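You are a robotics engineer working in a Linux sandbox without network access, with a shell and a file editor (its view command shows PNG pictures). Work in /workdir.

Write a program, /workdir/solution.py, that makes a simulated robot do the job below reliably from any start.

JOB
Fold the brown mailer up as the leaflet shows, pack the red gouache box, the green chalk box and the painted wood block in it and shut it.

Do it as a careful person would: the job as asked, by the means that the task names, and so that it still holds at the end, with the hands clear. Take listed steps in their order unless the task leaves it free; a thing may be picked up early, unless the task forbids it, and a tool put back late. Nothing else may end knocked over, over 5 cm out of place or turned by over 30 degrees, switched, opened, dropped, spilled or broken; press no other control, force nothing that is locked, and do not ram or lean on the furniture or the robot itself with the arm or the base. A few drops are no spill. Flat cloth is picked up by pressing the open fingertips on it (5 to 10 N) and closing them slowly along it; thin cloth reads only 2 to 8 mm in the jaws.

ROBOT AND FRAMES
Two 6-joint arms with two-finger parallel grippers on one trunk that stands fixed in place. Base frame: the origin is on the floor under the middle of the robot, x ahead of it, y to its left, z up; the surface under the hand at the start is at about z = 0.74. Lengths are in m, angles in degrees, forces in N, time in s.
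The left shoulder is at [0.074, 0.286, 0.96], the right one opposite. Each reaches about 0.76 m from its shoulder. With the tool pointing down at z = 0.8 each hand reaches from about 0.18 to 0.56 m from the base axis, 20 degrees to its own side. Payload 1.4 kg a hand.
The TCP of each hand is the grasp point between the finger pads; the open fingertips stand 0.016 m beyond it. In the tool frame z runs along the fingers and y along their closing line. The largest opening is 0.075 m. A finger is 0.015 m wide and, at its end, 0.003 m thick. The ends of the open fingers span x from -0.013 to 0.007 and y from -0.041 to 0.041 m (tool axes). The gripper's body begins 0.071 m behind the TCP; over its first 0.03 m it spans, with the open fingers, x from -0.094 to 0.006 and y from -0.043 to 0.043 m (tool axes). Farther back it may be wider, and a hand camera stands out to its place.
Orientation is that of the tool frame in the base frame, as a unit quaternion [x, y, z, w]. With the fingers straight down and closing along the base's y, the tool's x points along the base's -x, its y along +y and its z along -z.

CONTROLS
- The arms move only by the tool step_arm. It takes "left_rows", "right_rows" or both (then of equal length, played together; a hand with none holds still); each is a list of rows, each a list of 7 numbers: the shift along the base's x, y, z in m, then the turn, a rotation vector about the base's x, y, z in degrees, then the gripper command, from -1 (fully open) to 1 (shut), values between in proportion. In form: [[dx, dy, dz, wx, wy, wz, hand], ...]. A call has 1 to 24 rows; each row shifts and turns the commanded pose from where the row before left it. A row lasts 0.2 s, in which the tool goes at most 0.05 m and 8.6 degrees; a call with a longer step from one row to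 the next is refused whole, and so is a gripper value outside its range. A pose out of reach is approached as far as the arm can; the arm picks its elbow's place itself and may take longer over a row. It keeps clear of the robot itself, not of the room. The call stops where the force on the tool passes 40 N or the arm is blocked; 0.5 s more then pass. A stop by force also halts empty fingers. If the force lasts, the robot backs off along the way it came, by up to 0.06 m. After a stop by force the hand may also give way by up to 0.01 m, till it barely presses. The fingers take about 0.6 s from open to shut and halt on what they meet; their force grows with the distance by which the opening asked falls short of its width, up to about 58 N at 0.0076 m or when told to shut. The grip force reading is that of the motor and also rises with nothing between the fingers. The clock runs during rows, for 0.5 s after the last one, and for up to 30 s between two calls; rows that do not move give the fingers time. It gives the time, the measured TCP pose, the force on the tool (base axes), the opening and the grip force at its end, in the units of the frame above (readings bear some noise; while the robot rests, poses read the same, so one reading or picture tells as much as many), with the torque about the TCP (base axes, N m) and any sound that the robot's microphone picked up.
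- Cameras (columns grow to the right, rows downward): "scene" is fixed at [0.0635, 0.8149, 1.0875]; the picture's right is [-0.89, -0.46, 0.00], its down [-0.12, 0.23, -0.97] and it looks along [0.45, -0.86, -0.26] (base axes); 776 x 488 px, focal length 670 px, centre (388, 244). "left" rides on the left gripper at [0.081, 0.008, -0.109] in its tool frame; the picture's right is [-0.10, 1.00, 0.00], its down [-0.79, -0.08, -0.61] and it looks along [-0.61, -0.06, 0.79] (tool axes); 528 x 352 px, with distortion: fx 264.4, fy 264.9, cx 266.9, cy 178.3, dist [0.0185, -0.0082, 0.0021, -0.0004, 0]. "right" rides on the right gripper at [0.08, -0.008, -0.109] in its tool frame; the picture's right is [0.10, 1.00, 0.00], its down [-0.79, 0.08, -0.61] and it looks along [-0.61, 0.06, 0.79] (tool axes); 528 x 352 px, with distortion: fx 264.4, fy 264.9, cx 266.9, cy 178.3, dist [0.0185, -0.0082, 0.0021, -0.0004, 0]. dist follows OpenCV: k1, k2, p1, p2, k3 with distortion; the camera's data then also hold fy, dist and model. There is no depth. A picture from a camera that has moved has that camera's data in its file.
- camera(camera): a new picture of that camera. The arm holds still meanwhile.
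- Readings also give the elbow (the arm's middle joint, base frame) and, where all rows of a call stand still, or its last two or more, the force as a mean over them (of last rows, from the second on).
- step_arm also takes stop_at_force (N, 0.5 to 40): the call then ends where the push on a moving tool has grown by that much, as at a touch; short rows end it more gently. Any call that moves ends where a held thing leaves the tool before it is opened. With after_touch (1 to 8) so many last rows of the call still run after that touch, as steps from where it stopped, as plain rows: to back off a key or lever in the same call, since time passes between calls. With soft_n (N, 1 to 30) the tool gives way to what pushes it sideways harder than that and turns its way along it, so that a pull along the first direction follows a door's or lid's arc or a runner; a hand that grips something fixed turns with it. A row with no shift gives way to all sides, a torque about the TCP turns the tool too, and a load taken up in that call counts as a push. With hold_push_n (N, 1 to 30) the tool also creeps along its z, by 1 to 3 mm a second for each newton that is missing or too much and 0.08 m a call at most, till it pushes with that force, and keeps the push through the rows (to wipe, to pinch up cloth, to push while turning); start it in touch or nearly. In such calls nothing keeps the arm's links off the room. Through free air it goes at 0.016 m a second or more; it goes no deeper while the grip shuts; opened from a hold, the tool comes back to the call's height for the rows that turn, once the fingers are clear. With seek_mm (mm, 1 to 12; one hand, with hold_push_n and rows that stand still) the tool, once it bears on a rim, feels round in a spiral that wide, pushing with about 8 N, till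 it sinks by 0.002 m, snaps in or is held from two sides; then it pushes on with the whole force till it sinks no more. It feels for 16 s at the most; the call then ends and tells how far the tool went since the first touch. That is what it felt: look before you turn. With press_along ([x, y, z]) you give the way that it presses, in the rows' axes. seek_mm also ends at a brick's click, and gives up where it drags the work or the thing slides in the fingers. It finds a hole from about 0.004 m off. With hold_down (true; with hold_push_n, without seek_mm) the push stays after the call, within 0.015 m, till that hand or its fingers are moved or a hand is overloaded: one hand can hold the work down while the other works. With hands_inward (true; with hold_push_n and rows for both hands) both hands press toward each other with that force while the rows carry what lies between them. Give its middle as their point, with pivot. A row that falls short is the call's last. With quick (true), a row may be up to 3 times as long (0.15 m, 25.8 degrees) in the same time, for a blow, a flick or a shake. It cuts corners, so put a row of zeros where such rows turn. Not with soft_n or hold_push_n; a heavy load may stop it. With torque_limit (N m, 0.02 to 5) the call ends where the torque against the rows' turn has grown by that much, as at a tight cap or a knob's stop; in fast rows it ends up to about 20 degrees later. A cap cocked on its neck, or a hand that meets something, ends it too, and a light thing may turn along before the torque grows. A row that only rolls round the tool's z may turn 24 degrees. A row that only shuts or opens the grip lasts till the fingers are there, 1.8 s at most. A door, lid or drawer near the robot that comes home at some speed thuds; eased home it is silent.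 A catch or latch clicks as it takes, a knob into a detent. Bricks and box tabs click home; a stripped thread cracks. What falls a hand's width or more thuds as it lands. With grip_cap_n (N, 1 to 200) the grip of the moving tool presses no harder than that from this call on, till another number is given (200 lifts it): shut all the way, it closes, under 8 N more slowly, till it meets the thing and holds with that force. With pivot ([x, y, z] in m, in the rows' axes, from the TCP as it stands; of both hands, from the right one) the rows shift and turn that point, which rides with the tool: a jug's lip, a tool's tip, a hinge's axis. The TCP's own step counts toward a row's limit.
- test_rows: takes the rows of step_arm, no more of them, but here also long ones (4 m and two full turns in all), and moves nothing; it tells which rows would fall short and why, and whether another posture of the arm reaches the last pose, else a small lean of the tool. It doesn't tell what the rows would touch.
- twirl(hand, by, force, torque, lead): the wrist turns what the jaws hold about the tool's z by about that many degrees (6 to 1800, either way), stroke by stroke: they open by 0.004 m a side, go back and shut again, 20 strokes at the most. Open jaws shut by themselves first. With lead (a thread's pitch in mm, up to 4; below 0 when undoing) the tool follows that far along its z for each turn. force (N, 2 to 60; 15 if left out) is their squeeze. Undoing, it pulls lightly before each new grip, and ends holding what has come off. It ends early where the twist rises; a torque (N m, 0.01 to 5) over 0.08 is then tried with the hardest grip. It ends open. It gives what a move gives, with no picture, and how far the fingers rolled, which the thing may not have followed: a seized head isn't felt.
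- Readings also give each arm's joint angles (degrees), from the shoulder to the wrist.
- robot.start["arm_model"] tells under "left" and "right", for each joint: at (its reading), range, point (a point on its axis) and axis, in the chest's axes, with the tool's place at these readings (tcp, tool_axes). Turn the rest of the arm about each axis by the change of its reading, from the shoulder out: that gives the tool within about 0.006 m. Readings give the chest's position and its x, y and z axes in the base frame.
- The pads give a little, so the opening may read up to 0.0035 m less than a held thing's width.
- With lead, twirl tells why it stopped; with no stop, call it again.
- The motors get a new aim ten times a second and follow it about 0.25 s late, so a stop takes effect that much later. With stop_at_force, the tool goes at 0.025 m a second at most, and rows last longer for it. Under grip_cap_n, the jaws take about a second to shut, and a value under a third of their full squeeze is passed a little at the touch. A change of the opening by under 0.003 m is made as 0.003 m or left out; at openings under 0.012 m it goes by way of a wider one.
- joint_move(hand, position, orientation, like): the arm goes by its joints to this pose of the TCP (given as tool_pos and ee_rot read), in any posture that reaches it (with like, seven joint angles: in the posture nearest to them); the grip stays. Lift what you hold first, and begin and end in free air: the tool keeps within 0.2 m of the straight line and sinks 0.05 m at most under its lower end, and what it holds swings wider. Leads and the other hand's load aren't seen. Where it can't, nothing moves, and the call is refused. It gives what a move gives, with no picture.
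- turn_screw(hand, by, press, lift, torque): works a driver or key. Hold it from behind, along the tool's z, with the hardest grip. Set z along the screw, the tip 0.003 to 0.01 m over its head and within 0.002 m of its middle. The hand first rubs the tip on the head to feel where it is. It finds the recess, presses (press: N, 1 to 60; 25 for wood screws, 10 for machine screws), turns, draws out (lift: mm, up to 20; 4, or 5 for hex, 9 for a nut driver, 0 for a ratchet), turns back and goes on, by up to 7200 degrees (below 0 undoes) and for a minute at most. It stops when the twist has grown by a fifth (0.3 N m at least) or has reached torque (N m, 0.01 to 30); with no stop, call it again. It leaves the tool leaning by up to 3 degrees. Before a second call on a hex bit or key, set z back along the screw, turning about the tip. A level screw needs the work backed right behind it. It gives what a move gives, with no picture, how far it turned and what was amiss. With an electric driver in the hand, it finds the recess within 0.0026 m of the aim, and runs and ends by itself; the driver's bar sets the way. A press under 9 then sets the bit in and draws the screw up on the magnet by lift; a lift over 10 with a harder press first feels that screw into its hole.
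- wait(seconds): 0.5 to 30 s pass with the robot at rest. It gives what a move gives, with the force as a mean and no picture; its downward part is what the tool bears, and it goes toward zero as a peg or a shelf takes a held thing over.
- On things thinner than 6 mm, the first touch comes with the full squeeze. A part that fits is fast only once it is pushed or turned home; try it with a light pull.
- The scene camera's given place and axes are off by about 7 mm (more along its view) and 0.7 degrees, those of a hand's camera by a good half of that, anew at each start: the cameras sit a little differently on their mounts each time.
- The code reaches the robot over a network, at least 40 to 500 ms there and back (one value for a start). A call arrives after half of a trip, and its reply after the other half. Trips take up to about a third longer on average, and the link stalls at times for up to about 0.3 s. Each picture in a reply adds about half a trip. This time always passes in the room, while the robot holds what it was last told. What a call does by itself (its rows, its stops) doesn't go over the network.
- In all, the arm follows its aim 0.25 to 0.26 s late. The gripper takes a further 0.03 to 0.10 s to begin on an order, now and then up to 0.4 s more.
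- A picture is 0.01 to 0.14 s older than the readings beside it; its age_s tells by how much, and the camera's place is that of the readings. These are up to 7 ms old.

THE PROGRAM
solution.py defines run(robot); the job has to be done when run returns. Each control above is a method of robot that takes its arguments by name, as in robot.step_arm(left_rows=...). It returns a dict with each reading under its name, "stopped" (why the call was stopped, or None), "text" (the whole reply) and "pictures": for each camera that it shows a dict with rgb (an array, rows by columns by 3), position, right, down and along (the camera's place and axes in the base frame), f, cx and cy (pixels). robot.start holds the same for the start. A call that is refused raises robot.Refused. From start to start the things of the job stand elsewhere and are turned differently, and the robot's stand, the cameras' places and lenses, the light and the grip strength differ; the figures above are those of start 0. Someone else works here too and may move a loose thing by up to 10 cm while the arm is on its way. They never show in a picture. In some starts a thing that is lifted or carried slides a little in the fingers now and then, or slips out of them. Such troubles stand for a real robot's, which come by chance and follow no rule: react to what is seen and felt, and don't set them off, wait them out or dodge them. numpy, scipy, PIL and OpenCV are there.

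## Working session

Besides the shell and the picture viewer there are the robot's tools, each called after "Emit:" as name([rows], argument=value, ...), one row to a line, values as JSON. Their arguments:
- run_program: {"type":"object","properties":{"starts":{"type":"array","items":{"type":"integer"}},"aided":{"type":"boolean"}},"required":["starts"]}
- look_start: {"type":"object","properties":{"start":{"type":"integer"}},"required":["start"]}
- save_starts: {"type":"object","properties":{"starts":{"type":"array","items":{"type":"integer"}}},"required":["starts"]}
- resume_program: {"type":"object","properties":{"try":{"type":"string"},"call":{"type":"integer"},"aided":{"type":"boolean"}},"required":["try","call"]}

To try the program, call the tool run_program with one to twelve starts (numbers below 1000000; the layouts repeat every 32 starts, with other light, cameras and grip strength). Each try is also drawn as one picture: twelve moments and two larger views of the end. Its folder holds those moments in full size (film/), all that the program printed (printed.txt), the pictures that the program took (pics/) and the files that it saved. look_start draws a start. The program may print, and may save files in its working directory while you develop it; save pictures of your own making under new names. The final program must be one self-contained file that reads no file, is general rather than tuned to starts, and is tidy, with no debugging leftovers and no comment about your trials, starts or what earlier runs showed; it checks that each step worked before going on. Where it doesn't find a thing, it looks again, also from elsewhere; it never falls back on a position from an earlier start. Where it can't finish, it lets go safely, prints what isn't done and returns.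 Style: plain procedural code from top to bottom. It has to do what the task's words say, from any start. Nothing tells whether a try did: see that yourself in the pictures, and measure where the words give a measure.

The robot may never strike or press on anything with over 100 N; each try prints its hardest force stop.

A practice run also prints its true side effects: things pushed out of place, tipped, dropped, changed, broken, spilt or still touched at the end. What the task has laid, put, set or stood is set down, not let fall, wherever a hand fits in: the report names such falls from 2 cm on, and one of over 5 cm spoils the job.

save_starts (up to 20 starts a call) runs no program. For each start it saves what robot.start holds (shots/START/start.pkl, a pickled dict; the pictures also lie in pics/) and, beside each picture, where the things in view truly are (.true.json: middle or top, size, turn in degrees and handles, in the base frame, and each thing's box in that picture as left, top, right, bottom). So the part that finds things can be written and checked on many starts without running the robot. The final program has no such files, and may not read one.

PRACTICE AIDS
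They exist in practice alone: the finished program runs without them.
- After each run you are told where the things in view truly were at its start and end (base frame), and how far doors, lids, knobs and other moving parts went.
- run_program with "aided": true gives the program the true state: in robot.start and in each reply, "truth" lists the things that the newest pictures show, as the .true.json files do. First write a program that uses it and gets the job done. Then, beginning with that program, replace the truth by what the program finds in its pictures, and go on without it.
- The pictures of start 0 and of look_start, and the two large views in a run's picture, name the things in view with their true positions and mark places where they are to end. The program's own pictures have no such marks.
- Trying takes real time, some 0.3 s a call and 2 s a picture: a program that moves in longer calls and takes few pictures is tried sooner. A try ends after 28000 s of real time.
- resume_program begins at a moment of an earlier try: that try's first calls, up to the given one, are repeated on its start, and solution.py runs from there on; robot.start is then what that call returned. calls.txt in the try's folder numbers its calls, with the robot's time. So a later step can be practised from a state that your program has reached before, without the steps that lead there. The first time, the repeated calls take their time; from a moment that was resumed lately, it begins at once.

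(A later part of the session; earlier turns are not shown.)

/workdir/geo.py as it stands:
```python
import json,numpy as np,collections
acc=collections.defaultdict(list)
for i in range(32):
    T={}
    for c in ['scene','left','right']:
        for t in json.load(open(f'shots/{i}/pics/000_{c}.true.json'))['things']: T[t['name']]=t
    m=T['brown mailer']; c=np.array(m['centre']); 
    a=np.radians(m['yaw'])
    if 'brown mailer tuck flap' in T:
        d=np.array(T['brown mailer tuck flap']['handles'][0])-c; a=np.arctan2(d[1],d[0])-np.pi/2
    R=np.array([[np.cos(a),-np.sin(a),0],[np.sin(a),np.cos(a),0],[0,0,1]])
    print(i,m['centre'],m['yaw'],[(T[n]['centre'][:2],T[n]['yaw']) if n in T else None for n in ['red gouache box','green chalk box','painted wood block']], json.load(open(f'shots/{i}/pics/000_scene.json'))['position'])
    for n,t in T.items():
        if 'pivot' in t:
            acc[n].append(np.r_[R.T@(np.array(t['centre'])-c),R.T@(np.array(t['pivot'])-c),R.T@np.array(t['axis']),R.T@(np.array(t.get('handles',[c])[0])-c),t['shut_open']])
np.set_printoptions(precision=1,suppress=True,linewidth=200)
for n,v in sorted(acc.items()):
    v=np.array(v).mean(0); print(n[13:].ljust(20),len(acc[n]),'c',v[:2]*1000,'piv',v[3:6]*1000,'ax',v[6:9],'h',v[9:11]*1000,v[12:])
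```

```bash
cd /workdir && cat sim.py dev.py | cut -c1-330; cat solution.py; python3 geo.py
```

```text
"""Home-made stand-in for the robot and the mailer, for designing motions."""
import numpy as np, mujoco, cv2, json, pickle, copy
from scipy.spatial import ConvexHull
from scipy.spatial.transform import Rotation as Rot
from dev import fk, ik, jac, Rz, R0
H=('left','right'); DT=0.001
def mirror(P): return [(-u,v) for u,v in P[::-1]]
def rect(u0,u1,v0,v1): return [(u0,v0),(u1,v0),(u1,v1),(u0,v1)]
# name: parent, pivot(u,v), axis, outline, hinge length
PAN={'base':(None,(0,0),None,rect(-90.7,90.7,-56.5,56.5),0),
 'front wall':('base',(0,-56.5),(-1,0,0),rect(-87.4,87.4,-125,-56.5),175),
 'back wall':('base',(0,56.5),(1,0,0),rect(-87.4,87.4,56.5,125.7),175),
 'lid':('back wall',(0,125.7),(1,0,0),rect(-79.7,79.7,125.7,235.3),160),
 'tuck flap':('lid',(0,235.3),(1,0,0),[(-76,235.3),(76,235.3),(76,282),(71,294),(59,299),(-59,299),(-71,294),(-76,282)],152)}
for sd,s in(('right',1),('left',-1)):
    f=(lambda P:P) if s>0 else mirror; ax=(0,-s,0)
    ear=[(87.4,60),(139,60),(141.5,62),(141.5,107),(118,122.5),(87.4,122.5)]
    PAN[sd+' back ear']=('back wall',(87.4*s,91.7),ax,f(ear),63)
    PAN[sd+' front ear']=('front wall',(87.4*s,-91.7),ax,f([(u,-v) for u,v in ear[::-1]]),63)
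    PAN[sd+' outer wall']=('base',(90.7*s,0),ax,f(rect(90.7,159.8,-57.5,57.5)),113)
    PAN[sd+' wall top']=(sd+' outer wall',(159.8*s,0),ax,f(rect(159.8,166.7,-52,52)),104)
    PAN[sd+' inner wall']=(sd+' wall top',(166.7*s,0),ax,f([(166.7,-52),(233,-51),(233,51),(166.7,52)]),104)
    PAN[sd+' lid wing']=('lid',(79.7*s,179),ax,f([(79.7,128),(100,131),(120,143),(135,160),(143,176),(143,208),(79.7,231)]),103)
ITEMS={'red gouache box':((78,46,17),(150,30,40)),'green chalk box':((72,42,16),(15,80,55)),'painted wood block':((66,50,16),(150,195,215))}
def fpiece(levels,s):
    return np.array([(x,s*y,z) for z,x0,y0,y1 in levels for x in(x0,6) for y in(y0,y1)])/1000
FING=[[(16,-5,0,2.2),(0,-24,0,4.8),(-10,-34,0,6.5)],[(-10,-34,0,6.5),(-20,-44,.3,10),(-34,-64,1,17)],[(-34,-64,1,17),(-46,-97,2,22),(-55,-97,2,24)],[(-55,-50,2,24),(-70,-50,2,24)]]
def box(c,h): return np.array([(c[0]+a*h[0],c[1]+b*h[1],c[2]+d*h[2]) for a in(-1,1) for b in(-1,1) for d in(-1,1)],float)
def cyl(a,b,r,n=8):
    a=np.array(a,float);b=np.array(b,float);d=(b-a)/np.linalg.norm(b-a);e=np.cross(d,[.3,.5,.8]);e/=np.linalg.norm(e);f=np.cross(d,e)
    return np.array([p+r*(e*np.cos(t)+f*np.sin(t)) for p in(a,b) for t in np.arange(n)*2*np.pi/n])
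def faces(V):
    h=ConvexHull(V); out={}
    for eq,s in zip(h.equations,h.simplices): out.setdefault(tuple(np.round(eq,4)),set()).update(s)
    F=[]
    for eq,ix in out.items():
        n=np.array(eq[:3]); P=V[list(ix)]; c=P.mean(0); e=P[0]-c; f=np.cross(n,e); F.append((n,P[np.argsort(np.arctan2((P-c)@f,(P-c)@e))]))
    return F
S=lambda x:' '.join('%.6g'%v for v in np.ravel(x))
CAMS={'left':([.081,.008,-.109],[[-.0995,.995,0],[-.7885,-.0789,-.6099],[-.6069,-.0607,.7925]]),'right':([.08,-.008,-.109],[[.0995,.995,0],[-.7885,.0789,-.6099],[-.6069,.0607,.7925]])}
class Refused(Exception): pass
class Sim:
    Refused=Refused
    def __init__(s,start=15,mailer=None,err=0,seed=0,mu=1.0,kc=0.8,keep=0.6,edge=None,items=None,aided=True,render=True,fric=1.0):
        rng=s.rng=np.random.default_rng(seed); st=pickle.load(open(f'/workdir/shots/{start}/start.pkl','rb')); T={}
        for c in('scene','left','right'):
            for t in json.load(open(f'/workdir/shots/{start}/pics/000_{c}.true.json'))['things']: T[t['name']]=t
        mx,my,yaw=mailer or (*T['brown mailer']['centre'][:2],T['brown mailer']['yaw'])
        for n,(x,y,w) in zip(ITEMS,items or []): T[n]=dict(centre=[x,y],yaw=w)
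        s.edge=edge or EDGE.get(start,mx-0.19); s.keep=keep; s.aided=aided; s.render=render; s.vis=[]; A=[]
        def geom(body,V,col,fr=0.5,mass=None,ct=1,ca=1,pr=0,name=''):
            n=len(A); A.append(f'<mesh name="m{n}" vertex="{S(V)}"/>'); s.vis.append((body,faces(np.array(V)),col,np.array(V)))
            return f'<geom name="{name}#{n}" type="mesh" mesh="m{n}" friction="{fr} .005 .0001" priority="{pr}" contype="{ct}" conaffinity="{ca}" mass="{mass or 0}"/>'
        W=f'<geom name="table" type="box" pos="{s.edge+.5} 0 .69" size=".5 .9 .05" friction=".6 .005 .0001"/>'; s.vis.append(('world',faces(box((s.edge+.5,0,.72),(.5,.9,.02))),(133,149,138),None))
        W+=geom('world',box((.045,0,.8615),(.105,.5,.0315)),(55,55,60),name='platform')
        lx=s.edge+.5; W+=geom('world',np.array([(lx+a,y,z) for y in(-.2,.2) for a,z in((0,.74),(.004,.74),(.17,1.02),(.174,1.02))]),(235,235,228),name='leaflet')
        I=lambda m,p=(0,0,0),i=1e-3:f'<inertial pos="{S(p)}" mass="{m}" diaginertia="{i} {i} {i}"/>'
        s.fr={}
        for h in H:
            g=1 if h=='right' else -1; ct=2 if g>0 else 4; kw=dict(ct=ct,ca=7-ct)
            fl=np.radians([.3,1.45,1.0,1.7,1.5,1.8])*[80,80,80,10,10,10]*fric*(1+err*rng.uniform(-.2,.2,6)); s.fr[h]=fl
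            J=lambda j,ax:f'<joint name="{h}{j}" axis="{S(ax)}" armature="{.032 if j<3 else .003}" damping="{5 if j<3 else 1.2}" frictionloss="{fl[j]}" solreffriction=".004 1" solimpfriction=".99 .999 .001" stiffness="{80 if j<3 else 10}" ref="{90 if j in(2,4) else 0}"/>'
            B=lambda n,p:f'<body name="{h}{n}" pos="{S(p)}" gravcomp="1">'
            W+=B(0,(.06,-.3*g,.96))+J(0,(0,0,g))+I(.3)+geom(h+'0',cyl((0,0,-.065),(0,0,.03),.04),(50,50,52),ct=0,ca=0)
            W+=B(1,(.02,0,0))+J(1,(0,1,0))+I(1.47,(0,0,.13),.01)+geom(h+'1',cyl((0,0,0),(0,0,.28),.035),(215,215,215),name=h+' upper',ct=0,ca=0)
            W+=B(2,(0,0,.264))+J(2,(0,1,0))+I(.98,(.12,0,.05),.006)+geom(h+'2',cyl((0,0,.05),(.245,0,.06),.032),(215,215,215),name=h+' fore',**kw)
            W+=B(3,(.245,0,.06))+J(3,(0,1,0))+I(.47,(.05,0,.04))+geom(h+'3',cyl((0,-.035,0),(0,.035,0),.032),(50,50,52),name=h+' wrist',**kw)+geom(h+'3',cyl((.074,0,.03),(.074,0,.095),.031),(50,50,52),name=h+' motor',**kw)
            W+=B(4,(.074,0,0))+J(4,(0,0,-g))+I(.4,(.01,0,0))+geom(h+'4',cyl((-.025,0,0),(.04,0,0),.029),(50,50,52),name=h+' wrist',**kw)
            W+=B(5,(0,0,0))+J(5,(g,0,0))+I(.55,(.07,0,0))
            t=h+'tool'; W+=f'<body name="{t}" pos=".1663 0 -.044" xyaxes="0 0 -1 0 1 0" gravcomp="1">'
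            W+=geom(t,box((-.044,0,-.078),(.05,.043,.007)),(50,50,52),name=h+' body',**kw)+geom(t,cyl((-.044,0,-.085),(-.044,0,-.128),.029),(50,50,52),name=h+' body',**kw)+geom(t,box((-.083,0,-.097),(.01,.012,.013)),(50,50,52),name=h+' body',**kw)
            n0=len(s.vis); W+=geom(t,cyl((-.02,0,-.122),(.08,-.008*g,-.122),.005,4),(50,50,52),name=h+' stalk',**kw)+geom(t,box((.089,-.008*g,-.12),(.014,.014,.014)),(50,50,52),name=h+' camera',**kw)
            s.__dict__.setdefault('own',{})[h]=(n0,n0+1)
            for k in(1,-1):
                W+=f'<body name="{h}f{k}" gravcomp="1"><joint name="{h}f{k}" type="slide" axis="0 {k} 0" armature=".3" damping="150"/>'+I(.07,(-.03,0,-.04),1e-4)+''.join(geom(f'{h}f{k}',fpiece(L,k),(45,45,48),fr=mu,pr=1,name=f'{h} finger{k}.{i}',**kw) for i,L in enumerate(FING))+'</body>'
            W+='</body>'*7
        def panel(n):
            par,pv,ax,P,L=PAN[n]; P=np.array(P,float); V=np.array([(*(p-pv),z) for p in P for z in(-1.5,1.5)])/1000; m=ConvexHull(P).volume*.45e-6
            if par: o=f'<body name="{n}" pos="{S((np.array(pv)-PAN[par][1])/1000)} 0"><joint name="{n}" axis="{S(ax)}" stiffness="{kc*L/1000}" damping="{L*2e-5}" armature="2e-5" range="-60 178"/>'
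            else: o=f'<body name="base" pos="{mx} {my} .7415" euler="0 0 {yaw}"><freejoint/>'
            return o+geom(n,V,(195,160,118),fr=.4,mass=m,name=n)+''.join(panel(c) for c in PAN if PAN[c][0]==n)+'</body>'
        W+=panel('base')
        for n,(sz,col) in ITEMS.items():
            t=T[n]; W+=f'<body name="{n}" pos="{S(t["centre"][:2])} {.74+sz[2]/2000}" euler="0 0 {t["yaw"]}"><freejoint/>'+geom(n,box((0,0,0),np.array(sz)/2000),col,mass=.05,name=n)+'</body>'
        X=''.join(f'<exclude body1="{a}" body2="{b}"/>' for sd in H for a,b in[(sd+' outer wall',sd+' inner wall'),('back wall',sd+' lid wing'),(sd+' back ear',sd+' lid wing'),(sd+' back ear','lid'),(sd+' back ear',sd+' front ear')])
        E=''.join(f'<joint joint1="{h}f1" joint2="{h}f-1" solref=".003 1" solimp=".99 .999 .001"/>' for h in H)
        s.m=m=mujoco.MjModel.from_xml_string(f'<mujoco><option timestep="{DT}" integrator="implicitfast" cone="elliptic" impratio="20" noslip_iterations="2"><flag multiccd="enable"/></option><default><geom solref=".003 1" solimp=".97 .995 .0005"/></default><asset>{"".join(A)}</asset><worldbody>{W}</worldbody><contact>{X}</contac
        s.d=d=mujoco.MjData(m); s.qa={h:[m.joint(f'{h}{j}').qposadr[0] for j in range(6)] for h in H}
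        s.fa={h:[(m.joint(f'{h}f{k}').qposadr[0],m.joint(f'{h}f{k}').dofadr[0]) for k in(1,-1)] for h in H}
        s.cr=[n for n in PAN if n!='base']; s.ca=np.array([m.joint(n).qposadr[0] for n in s.cr]); s.cd=np.array([m.joint(n).dofadr[0] for n in s.cr])
        s.off={}; s.mount={}; s.cmd={}; s.g={}; s.gs={}; s.qc={}
        for h in H:
            s.cmd[h]=(np.array(st[h+'_tool_pos']),Rot.from_quat(st[h+'_ee_rot']).as_matrix()); q=ik(h,*s.cmd[h])[0]; s.qc[h]=q
            o=rng.normal(0,2.3,6)*[.6,.5,.7,1.2,1,1.2]; J=jac(h,ik(h,np.array([.36,.1 if h=='left' else -.1,.78]),np.diag([-1.,1,-1]))[0])[:3,:3]; Jf=jac(h,ik(h,np.array([.36,.1 if h=='left' else -.1,.78]),np.diag([-1.,1,-1]))[0])[:3]
            o[:3]-=np.degrees(np.linalg.solve(J,Jf@np.radians(o)-rng.normal(0,.003,3))); s.off[h]=o*err
            s.mount[h]=(err*rng.normal(0,.0023,3),Rot.from_rotvec(err*rng.normal(0,.25,3),degrees=True).as_matrix())
            d.qpos[s.qa[h]]=m.qpos_spring[s.qa[h]]=np.radians(q+s.off[h]); s.g[h]=-1; s.gs[h]=.075
            for a,_ in s.fa[h]: d.qpos[a]=.0375
        s.scene={k:v for k,v in st['pictures']['scene'].items() if k!='rgb'}; s.mount['scene']=(err*rng.normal(0,.004,3),Rot.from_rotvec(err*rng.normal(0,.4,3),degrees=True).as_matrix())
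        s.lock={h:False for h in H}; s.sounds=[]; s.t=0; s.queue=[]; s.film=[]; s.filmdt=None; s.touch={}; s.peak=0; s.cap={h:58 for h in H}; s.F={h:np.zeros(3) for h in H}; s.ncalls=0; s.amin=np.zeros(len(s.cr)); s.amax=np.zeros(len(s.cr)); s.hook=None
        s.gname=[m.geom(i).name.split('#')[0] for i in range(m.ngeom)]
        mujoco.mj_forward(m,d); s.run(.1); s.t=0; s.start=s.reply(); s.start['pictures']={c:s.picture(c) for c in('scene',)+H} if render else {}
    def ang(s): return dict(zip(s.cr,np.degrees(s.d.qpos[s.ca])))
    def run(s,T,target=None):
        m,d=s.m,s.d; n=int(round(T/.005)); q0=dict(s.qc); f6=np.zeros(6)
        for i in range(n):
            if target: s.qc={h:q0[h]+(target[h]-q0[h])*(i+1)/n for h in H}
            s.queue.append((dict(s.qc),dict(s.g))); qc,g=s.queue[0] if len(s.queue)<30 else s.queue.pop(0)
            for h in H:
                m.qpos_spring[s.qa[h]]=np.radians(qc[h]+s.off[h]); want=.0375*(1-g[h]) if g[h]<1 else -.008
                s.gs[h]+=np.clip(want-s.gs[h],-.000625,.000625); gap=sum(d.qpos[a] for a,_ in s.fa[h])
                f=np.clip(7600*(s.gs[h]-gap),-s.cap[h],58)+(20000*-gap if gap<0 else 0)
                for _,a in s.fa[h]: d.qfrc_applied[a]=f
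            th=d.qpos[s.ca]; r=m.qpos_spring[s.ca]; y=np.radians(17); sg=np.sign(th); A=np.abs(th); r=r*sg
            slow=np.minimum(s.keep*A,A-y); fast=np.minimum(slow,s.keep*.85*(A-y)); r=np.where((slow>r)&(A>y),r+(slow-r)*.005/3.5,r); r=np.where(A>y,np.maximum(r,fast),r); r=r*sg
            back=np.radians(31); r=np.where(r>0,np.minimum(r,np.maximum(th+back,0)),np.maximum(r,np.minimum(th-back,0))); m.qpos_spring[s.ca]=r
            s.amin=np.minimum(s.amin,th); s.amax=np.maximum(s.amax,th)
            for h in H:
                i0,i1,i2=[s.cr.index(h+x) for x in(' outer wall',' wall top',' inner wall')]; a=th[[i0,i1,i2]]
                tip=-69.1*np.cos(a[0])-6.9*np.cos(a[0]+a[1])-67*np.cos(a.sum()); z=69.1*np.sin(a[0])+6.9*np.sin(a[0]+a[1])+67*np.sin(a.sum())
                if not s.lock[h] and a.sum()>4.3 and tip<10.5 and z<5:
                    s.lock[h]=True; s.sounds.append('click')
                    for k in(i0,i1,i2): j=m.joint(s.cr[k]); j.stiffness[0]=3; m.dof_damping[s.cd[k]]=.02
                if s.lock[h]: m.qpos_spring[s.ca[[i0,i1,i2]]]=np.pi/2
            mujoco.mj_step(m,d,5); s.t+=.005
            if i%4==0:
                F={h:np.zeros(3) for h in H}
                for k in range(d.ncon):
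                    c=d.contact[k]; a,b=s.gname[c.geom1],s.gname[c.geom2]
                    ra,rb=[x.split()[-1].startswith(('finger','body','camera','stalk','wrist','motor','fore')) for x in(a,b)]
                    if ra or rb or 'leaflet' in(a,b) or 'platform' in(a,b):
                        mujoco.mj_contactForce(m,d,k,f6); f=c.frame.reshape(3,3).T@f6[:3]
                        if ra: F[a.split()[0]]-=f
                        if rb: F[b.split()[0]]+=f
                        key=(a,b) if ra else (b,a); s.touch[key]=max(s.touch.get(key,0),f6[0])
                s.F=F; s.peak=max(s.peak,*[np.linalg.norm(f) for f in F.values()])
            if s.filmdt and s.t>=len(s.film)*s.filmdt+s.film0: s.film.append((s.t,d.xpos.copy(),d.xmat.copy(),s.ang()))
    def record(s,dt): s.film=[]; s.filmdt=dt; s.film0=s.t
    def q(s,h): return np.degrees(s.d.qpos[s.qa[h]])-s.off[h]
    def gap(s,h): return max(0,sum(s.d.qpos[a] for a,_ in s.fa[h]))
    def truth(s):
        out=[]
        for n,b in[('brown mailer','base')]+[(n,n) for n in ITEMS]:
            b=s.d.body(b); R=b.xmat.reshape(3,3); out.append(dict(name=n,centre=b.xpos.tolist(),yaw=round(float(np.degrees(np.arctan2(R[1,0],R[0,0]))),1),tilt=round(float(np.degrees(np.arccos(min(1,R[2,2]))))),size=list(np.array(ITEMS.get(n,[(181,113,3)])[0])/1000)))
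        return out+[dict(name='brown mailer '+n,now=round(float(a),1)) for n,a in s.ang().items()]
    def reply(s,stopped=None,note=''):
        r=dict(stopped=stopped,time=round(s.t,1),pictures={},text='time: %.1f'%s.t+note+(''.join('\nsound: '+x for x in s.sounds))); s.sounds=[]
        for h in H:
            q=s.q(h); p,R=fk(h,q); r.update({h+'_tool_pos':np.round(p,4).tolist(),h+'_ee_rot':np.round(Rot.from_matrix(R).as_quat(),3).tolist(),h+'_contact_force':np.round(s.F[h],1).tolist(),h+'_finger_gap':round(s.gap(h),4),h+'_gripper_force':round(max(0,-s.d.qfrc_applied[s.fa[h][0][1]]),1),h+'_joint angles':np.round(np.insert(
        if s.aided: r['truth']=s.truth()
        s.ncalls+=1
        if s.hook: s.hook(s)
        return r
    def step_arm(s,left_rows=None,right_rows=None,grip_cap_n=None,stop_at_force=None):
        rows={h:v for h,v in zip(H,(left_rows,right_rows)) if v}; n=len(next(iter(rows.values()))); assert 1<=n<=24 and all(len(v)==n for v in rows.values())
        for h,v in rows.items():
            if grip_cap_n: s.cap[h]=min(58,grip_cap_n)
            for x in v:
                if np.linalg.norm(x[:3])>.05 or np.linalg.norm(x[3:6])>8.6 or abs(x[6])>1: raise Refused('row too long')
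        s.run(.1); note=''
        for i in range(n):
            tg=dict(s.qc)
            for h,v in rows.items():
< truncated lines 164-249 >
...h))
    d=np.hypot(r,z); f=np.hypot(0.245,0.06)
    c=(0.264**2+d*d-f*f)/(2*0.264*d)
    if abs(c)>1: return None,-1000*(d-0.264-f)-5
    e=np.arctan2(z,r)+np.arccos(c); q2=90-np.degrees(e)
    fp=np.degrees(np.arctan2(0.06,0.245)-np.arctan2(z-0.264*np.sin(e),r-0.264*np.cos(e)))
    q=np.array([s*a,q2,fp-q2+90,th-fp,90-s*ps,s*ph])
    return q,min((q-LIM[:,0]).min(),(LIM[:,1]-q).min())
class Bot:
    def __init__(s,robot,cmd=None):
        s.r=robot; s.last=robot.start; s.log=[]; s.truth=s.last.get('truth')
        s.cmd={h:s.pose(h) for h in ('left','right')} if cmd is None else cmd
        s.g={h:1-2*s.last[h+'_finger_gap']/0.075 for h in ('left','right')}
        for h in s.g: s.g[h]=float(np.clip(s.g[h],-1,1))
    def pose(s,h): return np.array(s.last[h+'_tool_pos']),Rot.from_quat(s.last[h+'_ee_rot']).as_matrix()
    def force(s,h): return np.array(s.last[h+'_contact_force'])
    def rows(s,h,p,R,n,g):
        p0,Rr=s.cmd[h]; w=Rot.from_matrix(R@Rr.T).as_rotvec(degrees=True)
        return [[*map(float,(p-p0)/n),*map(float,w/n),float(g)]]*n
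    def send(s,rows,**kw):
        r=s.r.step_arm(**{h+'_rows':v for h,v in rows.items()},**kw); s.last=r; s.truth=r.get('truth',s.truth)
        for h,v in rows.items():
            p,R=s.cmd[h]
            for x in v: p=p+x[:3]; R=Rot.from_rotvec(x[3:6],degrees=True).as_matrix()@R
            s.cmd[h]=(p,R); s.g[h]=v[-1][6]
        open('log.txt','a').write(str({h:np.round(v,4).tolist() for h,v in rows.items()})+str(kw)+'\n'+r['text']+'\n\n')
        for l in r['text'].split('\n'):
            if not l.startswith(('left_','right_','time','chest','left joints','right joints','stops so far')): print('NOTE',l)
        if 'is now the measured one' in r['text']:
            for h in rows: s.cmd[h]=s.pose(h)
        return r
    def go(s,v=0.035,n=None,**kw):
        tg={h:kw.pop(h) for h in ('left','right') if h in kw}; T={}
        for h,t in tg.items():
            t=list(t)+[None]*3
            T[h]=(s.cmd[h][0] if t[0] is None else np.array(t[0],float),s.cmd[h][1] if t[1] is None else t[1],s.g[h] if t[2] is None else t[2])
        if n is None: n=max(1,*[int(np.ceil(max(np.linalg.norm(t[0]-s.cmd[h][0])/v,np.degrees(Rot.from_matrix(t[1]@s.cmd[h][1].T).magnitude())/8))) for h,t in T.items()])
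        rows={h:s.rows(h,t[0],t[1],n,t[2]) for h,t in T.items()}
        for i in range(0,n,24): r=s.send({h:x[i:i+24] for h,x in rows.items()},**kw)
        return r
    def show(s,h,tag=''):
        p,R=s.pose(h); pc,Rc=s.cmd[h]
        print(tag,h[0],'t%.1f'%s.last['time'],'p',p,'e',np.round((p-pc)*1000,1),np.round(Rot.from_matrix(R@Rc.T).as_rotvec(degrees=True),1),'F',s.force(h),'gap',s.last[h+'_finger_gap'])
    def thing(s,n):
        for t in s.truth:
            if t['name']==n: return t
    def angles(s): return {t['name'][13:]:t['now'] for t in s.truth if 'now' in t and abs(t['now'])>0.4}
    def pic(s,c):
        r=s.r.camera(camera=c); s.truth=r.get('truth',s.truth); return r['pictures'][c]
def jac(h,q,tip=0.0):
    p,R=fk(h,q); p=p+tip*R[:,2]; J=np.zeros((6,6))
    for j in range(6):
        p2,R2=fk(h,q+np.eye(6)[j]*1e-3); J[:3,j]=(p2+tip*R2[:,2]-p)/np.radians(1e-3); J[3:,j]=Rot.from_matrix(R2@R.T).as_rotvec()/np.radians(1e-3)
    return J
KP=np.array([80,80,80,10,10,10.]); TIP=0.016
LAG=np.array([0.3,1.45,1.0,1.7,1.5,1.8])
OFF21={'left':np.array([0.94,-0.25,1.63,-2.74,1.58,-3.1]),'right':np.array([-1.84,0.88,0.56,0.53,-0.77,3.42])}
class Rob(Bot):
    """tip-space moves with friction feed-forward"""
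    def __init__(s,robot,off=None,state=None):
        Bot.__init__(s,robot); s.off=off or {h:np.zeros(6) for h in s.cmd}
        s.des={h:s.tip(h) for h in s.cmd}; s.qd={h:s.q(h) for h in s.cmd}; s.dir={h:np.zeros(6) for h in s.cmd}; s.bias={h:np.zeros(6) for h in s.cmd}; s.F={h:np.zeros(3) for h in s.cmd}
        if state: s.__dict__.update(pickle.load(open(state,'rb')))
        elif robot.start['time']>0:
            import glob; key=s.key(); best=(1e9,None,None)
            for f in sorted(glob.glob('/workdir/runs/*/states.pkl')):
                for k,d in pickle.load(open(f,'rb')):
                    if np.abs(k-key).sum()<=best[0]: best=(np.abs(k-key).sum(),f,d)
            print('resumed',best[:2],best[2]['calls']); s.__dict__.update(best[2])
        s.hist=[]
        s.calls=getattr(s,'calls',0)
    def save(s,name): pickle.dump({k:getattr(s,k) for k in('cmd','g','off','des','qd','dir','bias','F','calls')},open('/workdir/states/'+name,'wb')); print('saved',name,'call',s.calls)
    def send(s,rows,**kw): s.calls+=1; return Bot.send(s,rows,**kw)
    def pic(s,c): s.calls+=1; return Bot.pic(s,c)
    def key(s): return np.r_[s.last['time']*0.01,s.last['left_tool_pos'],s.last['right_tool_pos']]
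    def mark(s):
        import copy; s.hist.append((s.key(),copy.deepcopy({k:getattr(s,k) for k in('cmd','g','off','des','qd','dir','bias','F','calls','c','M') if hasattr(s,k)}))); pickle.dump(s.hist,open('states.pkl','wb'))
    def wait(s,t): s.calls+=1; s.last=s.r.wait(seconds=t); s.truth=s.last['truth']; print('wait',t,s.angles()); s.mark()
    def q(s,h): return ik(h,*s.pose(h))[0]
    def tip(s,h): p,R=fk(h,s.q(h)+s.off[h]); return p+TIP*R[:,2],R
    def line(s,h,p=None,R=None,g=None,F=None,n=None,v=0.035,frm=None):
        p0,Ra,g0,F0=frm or (*s.des[h],s.g[h],s.F[h])
        p=p0 if p is None else np.array(p,float); R=Ra if R is None else R; g=g0 if g is None else g; F=F0 if F is None else np.array(F,float)
        w=Rot.from_matrix(R@Ra.T).as_rotvec()
        n=n or max(1,int(np.ceil(max(np.linalg.norm(p-p0)/v,np.degrees(np.linalg.norm(w))/7))))
        return [(p0+(p-p0)*t,Rot.from_rotvec(w*t).as_matrix()@Ra,g,F0+(F-F0)*t) for t in np.arange(1,n+1)/n]
    def poly(s,h,*segs):
        W=[]
        for sg in segs: W+=s.line(h,frm=W[-1] if W else None,**sg)
        return W
    def play(s,kw={},**paths):
        C={}
        for h,W in paths.items():
            C[h]=[s.cmd[h]+(s.g[h],)]
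            for p,R,g,F in W:
                q,m=ik(h,p-TIP*R[:,2],R)
                if m<0: print('LIMIT',h,p,q,m)
                J=jac(h,q,TIP); q=q-s.off[h]
                s.dir[h]=np.clip(s.dir[h]+(q-s.qd[h])/0.25,-1,1); s.qd[h]=q
                C[h].append(fk(h,q+LAG*s.dir[h]+s.bias[h]+np.degrees(J[:3].T@F/KP))+(g,))
            s.des[h]=(p,R); s.F[h]=F
        n=max(len(c) for c in C.values()); rows={h:[] for h in C}
        for i in range(1,n):
            st={}
            for h,c in C.items():
                a,b=c[min(i-1,len(c)-1)],c[min(i,len(c)-1)]; st[h]=np.r_[b[0]-a[0],Rot.from_matrix(b[1]@a[1].T).as_rotvec(degrees=True)],b[2]
            k=max(1,*[int(np.ceil(max(np.linalg.norm(x[:3])/0.049,np.linalg.norm(x[3:])/8.5))) for x,g in st.values()])
            for h,(x,g) in st.items(): rows[h]+=[[*map(float,x/k),float(g)]]*k
        for i in range(0,len(rows[h]),24): r=s.send({h:x[i:i+24] for h,x in rows.items()},**kw)
        s.mark(); return r
    def show(s,h,tag=''):
        p,R=s.tip(h); pc,Rc=s.des[h]
        print(s.calls,tag,h[0],'t%.1f'%s.last['time'],'uvz',np.round(s.loc(p),1),'e',np.round((p-pc)*1000@s.M,1),np.round(Rot.from_matrix(R@Rc.T).as_rotvec(degrees=True)@s.M,1),'F',np.round(s.force(h)@s.M,1),'gap',s.last[h+'_finger_gap'],s.angles(),s.mail())
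    def frame(s):
        m=s.thing('brown mailer'); s.c=np.array([*m['centre'][:2],0.74]); s.M=Rz(m['yaw'])
    def mail(s):
        m=s.thing('brown mailer'); return m and (*np.round(s.loc(np.array(m['centre']))).astype(int).tolist(),m['yaw'],m['tilt'])
    def W(s,u,v,z): return s.c+s.M@[u,v,z]/1000
    def loc(s,p): return (p-s.c)@s.M*1000
OFF15={'left':np.array([1.08,0.79,0.1,-1.28,2.85,-2.14]),'right':np.array([0.4,-1.36,3.28,-4.87,-0.07,5.31])}
import sys; sys.path.insert(0,'/workdir')
from devrun import *
def go():
    true=box_truth(); mid=true[:2]+rot_z(true[2])[:2,1]*60; x,y=np.clip(mid[0],370,420),np.clip(mid[1],-30,90); P=[]
    P+=look_with_both(340,40,190,200,0,0,-50)
    for ahead,*v in [(-30,120,130,35,0,0,40),(20,150,130,10,-5,-70,0),(-40,110,110,15,15,-25,20),(10,110,110,45,-10,20,60),(-10,150,90,15,-5,-40,0),
        (-50,100,170,10,0,10,75),(30,170,70,5,20,-80,0),(-30,110,60,40,5,-10,0),(20,130,170,20,10,-45,75),(-20,190,60,0,0,-20,30)]:
        P+=look_with_both(x+ahead,y,*v)
    for ahead,out,lean,pitch,spin in [(10,100,40,0,0),(20,190,15,0,0),(-10,110,20,0,0),(0,230,15,0,0),(40,110,5,25,0),(-30,120,35,0,60),(30,110,45,0,60),(0,150,0,15,-60)]:
        k=lambda h,up,**kw:dict(at=[x+ahead,y+h*out,TABLE+up],rot=tool_axes(h,lean,pitch,spin),gap=0,**kw)
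        move_both({h:[k(h,60),k(h,25),k(h,16,rows=2),k(h,-2,step=3),k(h,-2,push=[0,0,-2],rows=2)] for h in HANDS})
        for h in HANDS: p=take_picture(h); p.update(touch=reading(h,'contact_force'),cmd=inverse(h,*state[h]['command'])[0]); P.append(p)
        move_both({h:[k(h,10,push=[0,0,0]),k(h,60)] for h in HANDS})
    for p in P: p['rgb']=p['rgb'].astype('u1'); p['warmth']=p['warmth'].astype('f2'); p['blueness']=p['blueness'].astype('f2')
    state['P']=P; state['true']=true; mark('cal')
def run(robot): guarded(robot,go)
0 [0.508, -0.066, 0.741] 19.0 [([0.404, -0.341], 2.0), ([0.543, -0.325], -10.0), ([0.441, 0.316], -42.0)] [0.0635, 0.8149, 1.0875]
1 [0.453, 0.125, 0.741] -34.0 [([0.32, -0.252], 90.0), ([0.551, -0.225], 44.0), ([0.412, 0.461], 126.0)] [0.0959, 0.974, 1.1601]
2 [0.364, -0.041, 0.741] -94.0 [([0.329, -0.324], 178.0), ([0.488, -0.299], 14.0), ([0.483, 0.386], -164.0)] [0.2417, -0.8868, 1.1437]
3 [0.425, 0.114, 0.741] -86.0 [([0.364, -0.321], -19.0), ([0.501, -0.307], -179.0), ([0.466, 0.424], 102.0)] [0.2846, -0.8662, 1.1876]
4 [0.315, 0.148, 0.741] -84.0 [([0.335, -0.217], 47.0), ([0.448, -0.181], -73.0), ([0.286, 0.497], -58.0)] [0.1036, 0.98, 1.23]
5 [0.467, 0.015, 0.741] -91.0 [([0.375, -0.299], 39.0), ([0.564, -0.279], 1.0), ([0.472, 0.367], 141.0)] [0.094, -1.1466, 1.2202]
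6 [0.301, -0.007, 0.741] -83.0 [([0.226, -0.385], -120.0), ([0.346, -0.372], 7.0), ([0.38, 0.318], -53.0)] [0.2164, 0.8186, 1.2628]
7 [0.416, 0.035, 0.741] -122.0 [([0.313, -0.257], 9.0), ([0.411, -0.271], -135.0), ([0.383, 0.428], 93.0)] [0.0771, -0.7343, 1.225]
8 [0.382, -0.009, 0.741] -110.0 [([0.309, -0.351], 160.0), ([0.411, -0.318], -69.0), ([0.408, 0.362], 61.0)] [0.3616, 0.8675, 1.2696]
9 [0.489, 0.125, 0.741] -166.0 [([0.369, -0.243], -24.0), ([0.595, -0.264], -67.0), ([0.443, 0.405], 160.0)] [0.4088, 0.9073, 1.2107]
10 [0.452, 0.107, 0.741] -124.0 [([0.439, -0.248], -102.0), ([0.592, -0.261], 109.0), ([0.431, 0.42], -139.0)] [0.0539, 1.246, 1.1225]
11 [0.303, 0.003, 0.741] -109.0 [([0.252, -0.318], -48.0), ([0.391, -0.344], 1.0), ([0.375, 0.361], 141.0)] [0.0009, -0.8671, 1.1906]
12 [0.461, 0.027, 0.741] -96.0 [([0.418, -0.347], 174.0), ([0.578, -0.342], 33.0), ([0.526, 0.372], -101.0)] [0.1229, 0.8343, 1.0966]
13 [0.433, 0.188, 0.741] -134.0 [([0.363, -0.204], -156.0), ([0.493, -0.181], -143.0), ([0.387, 0.497], 135.0)] [-0.0596, 0.9176, 1.1207]
14 [0.456, 0.041, 0.741] -37.0 [([0.382, -0.271], -152.0), ([0.575, -0.212], 53.0), ([0.49, 0.429], -61.0)] [0.2369, -1.2138, 1.2026]
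15 [0.4, -0.052, 0.741] -86.0 [([0.382, -0.353], -162.0), ([0.55, -0.374], -155.0), ([0.47, 0.342], 14.0)] [0.1872, 0.7937, 1.1044]
16 [0.368, 0.065, 0.741] -55.0 [([0.315, -0.229], -128.0), ([0.434, -0.251], -171.0), ([0.351, 0.447], 16.0)] [0.1543, -1.1585, 1.2118]
17 [0.397, 0.11, 0.741] -23.0 [([0.337, -0.212], 77.0), ([0.421, -0.168], 123.0), ([0.332, 0.448], -81.0)] [0.5226, -0.8251, 1.1784]
18 [0.299, 0.093, 0.741] -104.0 [([0.241, -0.254], -80.0), ([0.439, -0.213], 93.0), ([0.315, 0.423], 130.0)] [0.0831, -0.8003, 1.1539]
19 [0.408, 0.02, 0.741] -92.0 [([0.306, -0.337], -98.0), ([0.552, -0.372], -66.0), ([0.466, 0.36], -122.0)] [0.1603, -1.2469, 1.3146]
20 [0.437, -0.085, 0.741] -70.0 [([0.35, -0.359], 59.0), ([0.529, -0.394], -30.0), ([0.481, 0.25], 129.0)] [0.2713, 0.8124, 1.0593]
21 [0.332, 0.041, 0.741] -87.0 [([0.261, -0.343], 9.0), ([0.43, -0.35], -45.0), ([0.371, 0.339], -80.0)] [0.3993, -0.9076, 1.2933]
22 [0.5, 0.079, 0.741] -136.0 [([0.36, -0.296], 22.0), ([0.593, -0.301], -74.0), ([0.478, 0.335], -82.0)] [0.3211, 0.9188, 1.1127]
23 [0.32, 0.168, 0.741] -131.0 [([0.222, -0.162], -136.0), ([0.351, -0.154], -6.0), ([0.287, 0.491], -59.0)] [0.2982, 1.0548, 1.2407]
24 [0.423, 0.075, 0.741] -122.0 [([0.396, -0.319], 3.0), ([0.546, -0.266], 116.0), ([0.459, 0.414], 106.0)] [0.1271, 0.8933, 1.2427]
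25 [0.405, 0.103, 0.741] -127.0 [([0.272, -0.252], -105.0), ([0.492, -0.27], -72.0), ([0.377, 0.397], -13.0)] [0.328, -0.8302, 1.2269]
26 [0.416, -0.035, 0.741] -79.0 [([0.329, -0.369], -175.0), ([0.482, -0.409], 159.0), ([0.448, 0.294], -103.0)] [0.4248, 0.8557, 1.1391]
27 [0.464, 0.01, 0.741] -158.0 [([0.402, -0.345], -77.0), ([0.512, -0.354], 28.0), ([0.448, 0.341], 45.0)] [-0.3296, -1.0203, 1.3127]
28 [0.375, 0.114, 0.741] -92.0 [([0.326, -0.273], -150.0), ([0.458, -0.255], -82.0), ([0.335, 0.425], 107.0)] [0.1559, 1.2567, 1.3287]
29 [0.312, 0.015, 0.741] -48.0 [([0.296, -0.361], -173.0), ([0.422, -0.412], -151.0), ([0.286, 0.293], 9.0)] [0.4957, -1.338, 1.1502]
30 [0.436, 0.027, 0.741] -12.0 [([0.374, -0.356], -4.0), ([0.491, -0.345], 1.0), ([0.386, 0.364], 132.0)] [0.4916, -0.9629, 1.1145]
31 [0.461, 0.073, 0.741] -55.0 [([0.364, -0.3], -88.0), ([0.507, -0.37], 71.0), ([0.383, 0.357], -168.0)] [-0.0212, -0.8325, 1.0621]
back wall            26 c [-0.1 91.2] piv [-0.1 56.5  0. ] ax [1. 0. 0.] h [0. 0.] [90.  0.]
front wall           29 c [ -0.  -90.7] piv [ -0.  -56.5   0. ] ax [-1. -0.  0.] h [0. 0.] [90.  0.]
left back ear        20 c [-112.6   89.6] piv [-87.4  91.7   0. ] ax [0. 1. 0.] h [-132.1   85.8] [90.  0.]
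left front ear       30 c [-112.7  -89.8] piv [-87.4 -91.8   0. ] ax [-0.  1.  0.] h [-131.8  -85.8] [90.  0.]
left inner wall      25 c [-200.6   -0.1] piv [-166.7   -0.3    0. ] ax [-0.  1.  0.] h [-227.    -0.4] [90.  0.]
left lid wing        8 c [-105.4  180.4] piv [-79.8 179.    0. ] ax [-0.  1.  0.] h [-131.6  191.2] [90.  0.]
left outer wall      31 c [-125.5   -0. ] piv [-90.8   0.1   0. ] ax [-0.  1.  0.] h [0. 0.] [90.  0.]
left wall top        31 c [-163.4   -0.3] piv [-159.8   -0.2    0. ] ax [-0.  1.  0.] h [0. 0.] [90.  0.]
lid                  5 c [ -0.5 180.4] piv [ -0.3 125.7   0. ] ax [1. 0. 0.] h [0. 0.] [90.  0.]
right back ear       21 c [112.5  89.8] piv [87.3 91.9  0. ] ax [ 0. -1.  0.] h [131.8  85.9] [90.  0.]
right front ear      27 c [112.6 -89.5] piv [ 87.3 -91.7   0. ] ax [-0. -1.  0.] h [131.9 -85.7] [90.  0.]
right inner wall     23 c [200.6   0.2] piv [166.6   0.2   0. ] ax [ 0. -1.  0.] h [227.    0.3] [90.  0.]
right lid wing       10 c [105.3 180.4] piv [ 79.6 178.9   0. ] ax [-0. -1.  0.] h [131.6 191.3] [90.  0.]
right outer wall     28 c [125.5   0. ] piv [90.8  0.   0. ] ax [-0. -1.  0.] h [0. 0.] [90.  0.]
right wall top       26 c [163.4   0.1] piv [159.9   0.1   0. ] ax [-0. -1.  0.] h [0. 0.] [90.  0.]
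tuck flap            2 c [  0.1 266. ] piv [  0.2 235.3   0. ] ax [1. 0. 0.] h [ -0.  289.4] [90.  0.]
```

View /workdir/start0/pics/000_scene.png

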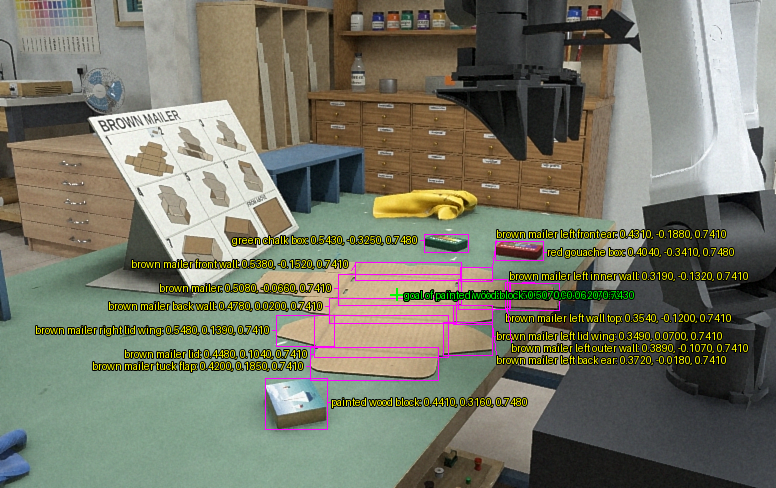

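```bash
cd /workdir && sed -n 150,224p sim.py | cut -c1-260
```

```text
        if s.aided: r['truth']=s.truth()
        s.ncalls+=1
        if s.hook: s.hook(s)
        return r
    def step_arm(s,left_rows=None,right_rows=None,grip_cap_n=None,stop_at_force=None):
        rows={h:v for h,v in zip(H,(left_rows,right_rows)) if v}; n=len(next(iter(rows.values()))); assert 1<=n<=24 and all(len(v)==n for v in rows.values())
        for h,v in rows.items():
            if grip_cap_n: s.cap[h]=min(58,grip_cap_n)
            for x in v:
                if np.linalg.norm(x[:3])>.05 or np.linalg.norm(x[3:6])>8.6 or abs(x[6])>1: raise Refused('row too long')
        s.run(.1); note=''
        for i in range(n):
            tg=dict(s.qc)
            for h,v in rows.items():
                x=v[i]; c=(s.cmd[h][0]+x[:3],Rot.from_rotvec(x[3:6],degrees=True).as_matrix()@s.cmd[h][1]); q,mg=ik(h,*c)
                if mg<0: note+=f'\n{h} hand out of reach, approached as far as the arm can: row {i+1} {q}'; continue
                s.cmd[h]=c; tg[h]=q; s.g[h]=x[6]
            s.run(.2,tg)
            if note: break
        s.run(.5); return s.reply(note=note)
    def wait(s,seconds): s.run(seconds); return s.reply()
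    def camera(s,camera):
        s.run(.1); r=dict(stopped=None,text='taken',pictures={camera:s.picture(camera) if s.render else None}); s.ncalls+=1
        if s.aided: r['truth']=s.truth()
        return r
    def picture(s,c):
        dp,dR=s.mount[c]
        if c=='scene':
            cam=dict(s.scene); A=dR@np.array([cam['right'],cam['down'],cam['along']]).T; p=cam['position']+dp; size=(776,488); skip=()
        else:
            pc,Ac=map(np.array,CAMS[c]); p,R=fk(c,s.q(c)); A=R@Ac.T
            cam=dict(position=p+R@pc,right=A[:,0],down=A[:,1],along=A[:,2],f=264.4,fy=264.4,cx=266.9,cy=178.3,dist=np.zeros(5),age_s=.03)
            p,R=fk(c,s.q(c)+s.off[c]); p=p+R@(pc+dp); A=R@dR@Ac.T; size=(528,352); skip=s.own[c]
        im=s.draw(p,A,cam['f']*2,(cam['cx']*2+.5,cam['cy']*2+.5),(size[0]*2,size[1]*2),skip=skip)
        im=cv2.GaussianBlur(cv2.resize(im,size,interpolation=cv2.INTER_AREA),(0,0),.6)+s.rng.normal(0,2.5,(size[1],size[0],3))
        cam['rgb']=np.clip(im,0,255).astype('u1'); return cam
    def draw(s,p,A,f,c,size,xs=None,skip=(),outline=False):
        xp,xm=xs or (s.d.xpos,s.d.xmat); im=np.full((size[1],size[0],3),(170,165,160),'f4'); Z=np.zeros((size[1],size[0]),'f4'); light=np.array([-.35,.45,.82])
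        X=((np.arange(size[0])-c[0])/f).astype('f4'); Y=((np.arange(size[1])-c[1])/f).astype('f4')
        for k,(b,F,col,_) in enumerate(s.vis):
            if k in skip: continue
            i=s.m.body(b).id; R=xm[i].reshape(3,3); Rc=A.T@R; t=A.T@(xp[i]-p)
            for n,P in F:
                Q=P@Rc.T+t; nc=Rc@n; dd=nc@Q[0]
                if dd>-1e-6 or Q[:,2].max()<.02: continue
                if Q[:,2].min()<.02:
                    L=[]
                    for a,e in zip(Q,np.roll(Q,-1,0)):
                        if a[2]>=.02: L.append(a)
                        if (a[2]>=.02)!=(e[2]>=.02): L.append(a+(e-a)*(.02-a[2])/(e[2]-a[2]))
                    Q=np.array(L)
                g=Q[:,:2]/Q[:,2:]*f+c; x0,y0=np.maximum(np.floor(g.min(0)).astype(int),0); x1,y1=np.minimum(np.ceil(g.max(0)).astype(int)+1,size)
                if x1<=x0 or y1<=y0: continue
                mk=np.zeros((y1-y0,x1-x0),'u1'); pts=np.round((g-(x0,y0))*16).astype('i4'); cv2.fillConvexPoly(mk,pts,1,shift=4)
                if outline: cv2.polylines(mk,[pts],True,2,shift=4)
                w=np.minimum((nc[0]*X[None,x0:x1]+nc[1]*Y[y0:y1,None]+nc[2])/dd,1/Q[:,2].min()); ok=(mk>0)&(w>Z[y0:y1,x0:x1]); Z[y0:y1,x0:x1][ok]=w[ok]
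                sh=.55+.2*(R@n)[2]+.3*max(0,(R@n)@light); sh*=.45 if b in PAN and abs(n[2])<.5 else 1
                cc=np.array(col)*sh*(2.2 if outline and col[0]<60 and b not in ITEMS else 1)
                if outline and b.startswith('left') and b not in PAN: cc=cc*(.8,.9,1.35)
                im[y0:y1,x0:x1][ok]=cc
                if outline: im[y0:y1,x0:x1][ok&(mk==2)]=cc*.6
        return im
    def view(s,az=200,el=30,dist=.6,at=None,size=(400,320),xs=None):
        at=(xs[0] if xs else s.d.xpos)[s.m.body('base').id]+[0,0,.06] if at is None else np.array(at); a,e=np.radians([az,el]); z=-np.array([np.cos(a)*np.cos(e),np.sin(a)*np.cos(e),np.sin(e)]); x=np.cross(z,[0,0,1]); x/=np.linalg.norm(x)
        return np.clip(s.draw(at-z*dist,np.c_[x,np.cross(z,x),z],size[0]*1.45,(size[0]/2,size[1]/2),size,xs,skip=(1,),outline=True),0,255).astype('u1')[...,::-1].copy()
    def sheet(s,name='v/f.png',n=12,cols=4,t0=None,t1=None,**kw):
        F=[f for f in s.film if (t0 is None or f[0]>=t0) and (t1 is None or f[0]<=t1)]; ims=[]
        for i in np.linspace(0,len(F)-1,n).round().astype(int):
            t,xp,xm,a=F[i]; im=s.view(xs=(xp,xm),**kw); cv2.putText(im,'%.1f'%t,(4,16),0,.55,(0,0,255),2); ims.append(im)
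        cv2.imwrite('/workdir/'+name,np.vstack([np.hstack(ims[i:i+cols]) for i in range(0,n,cols)]))
    def touched(s,least=.05):
        t=s.touch; s.touch={}; p=s.peak; s.peak=0; return 'peak %.0f '%p+'; '.join(f'{a}|{b} {f:.1f}' for (a,b),f in t.items() if f>least)
    def snapshot(s): return copy.deepcopy({k:v for k,v in s.__dict__.items() if k not in('vis','film','hook')})
    def restore(s,snap): s.__dict__.update(copy.deepcopy(snap))
EDGE={0:.28,1:.25,4:.16,6:.15,9:.29,11:.14,13:.2,17:.19,20:.245,22:.3,27:.25,29:.12,15:.235}
```

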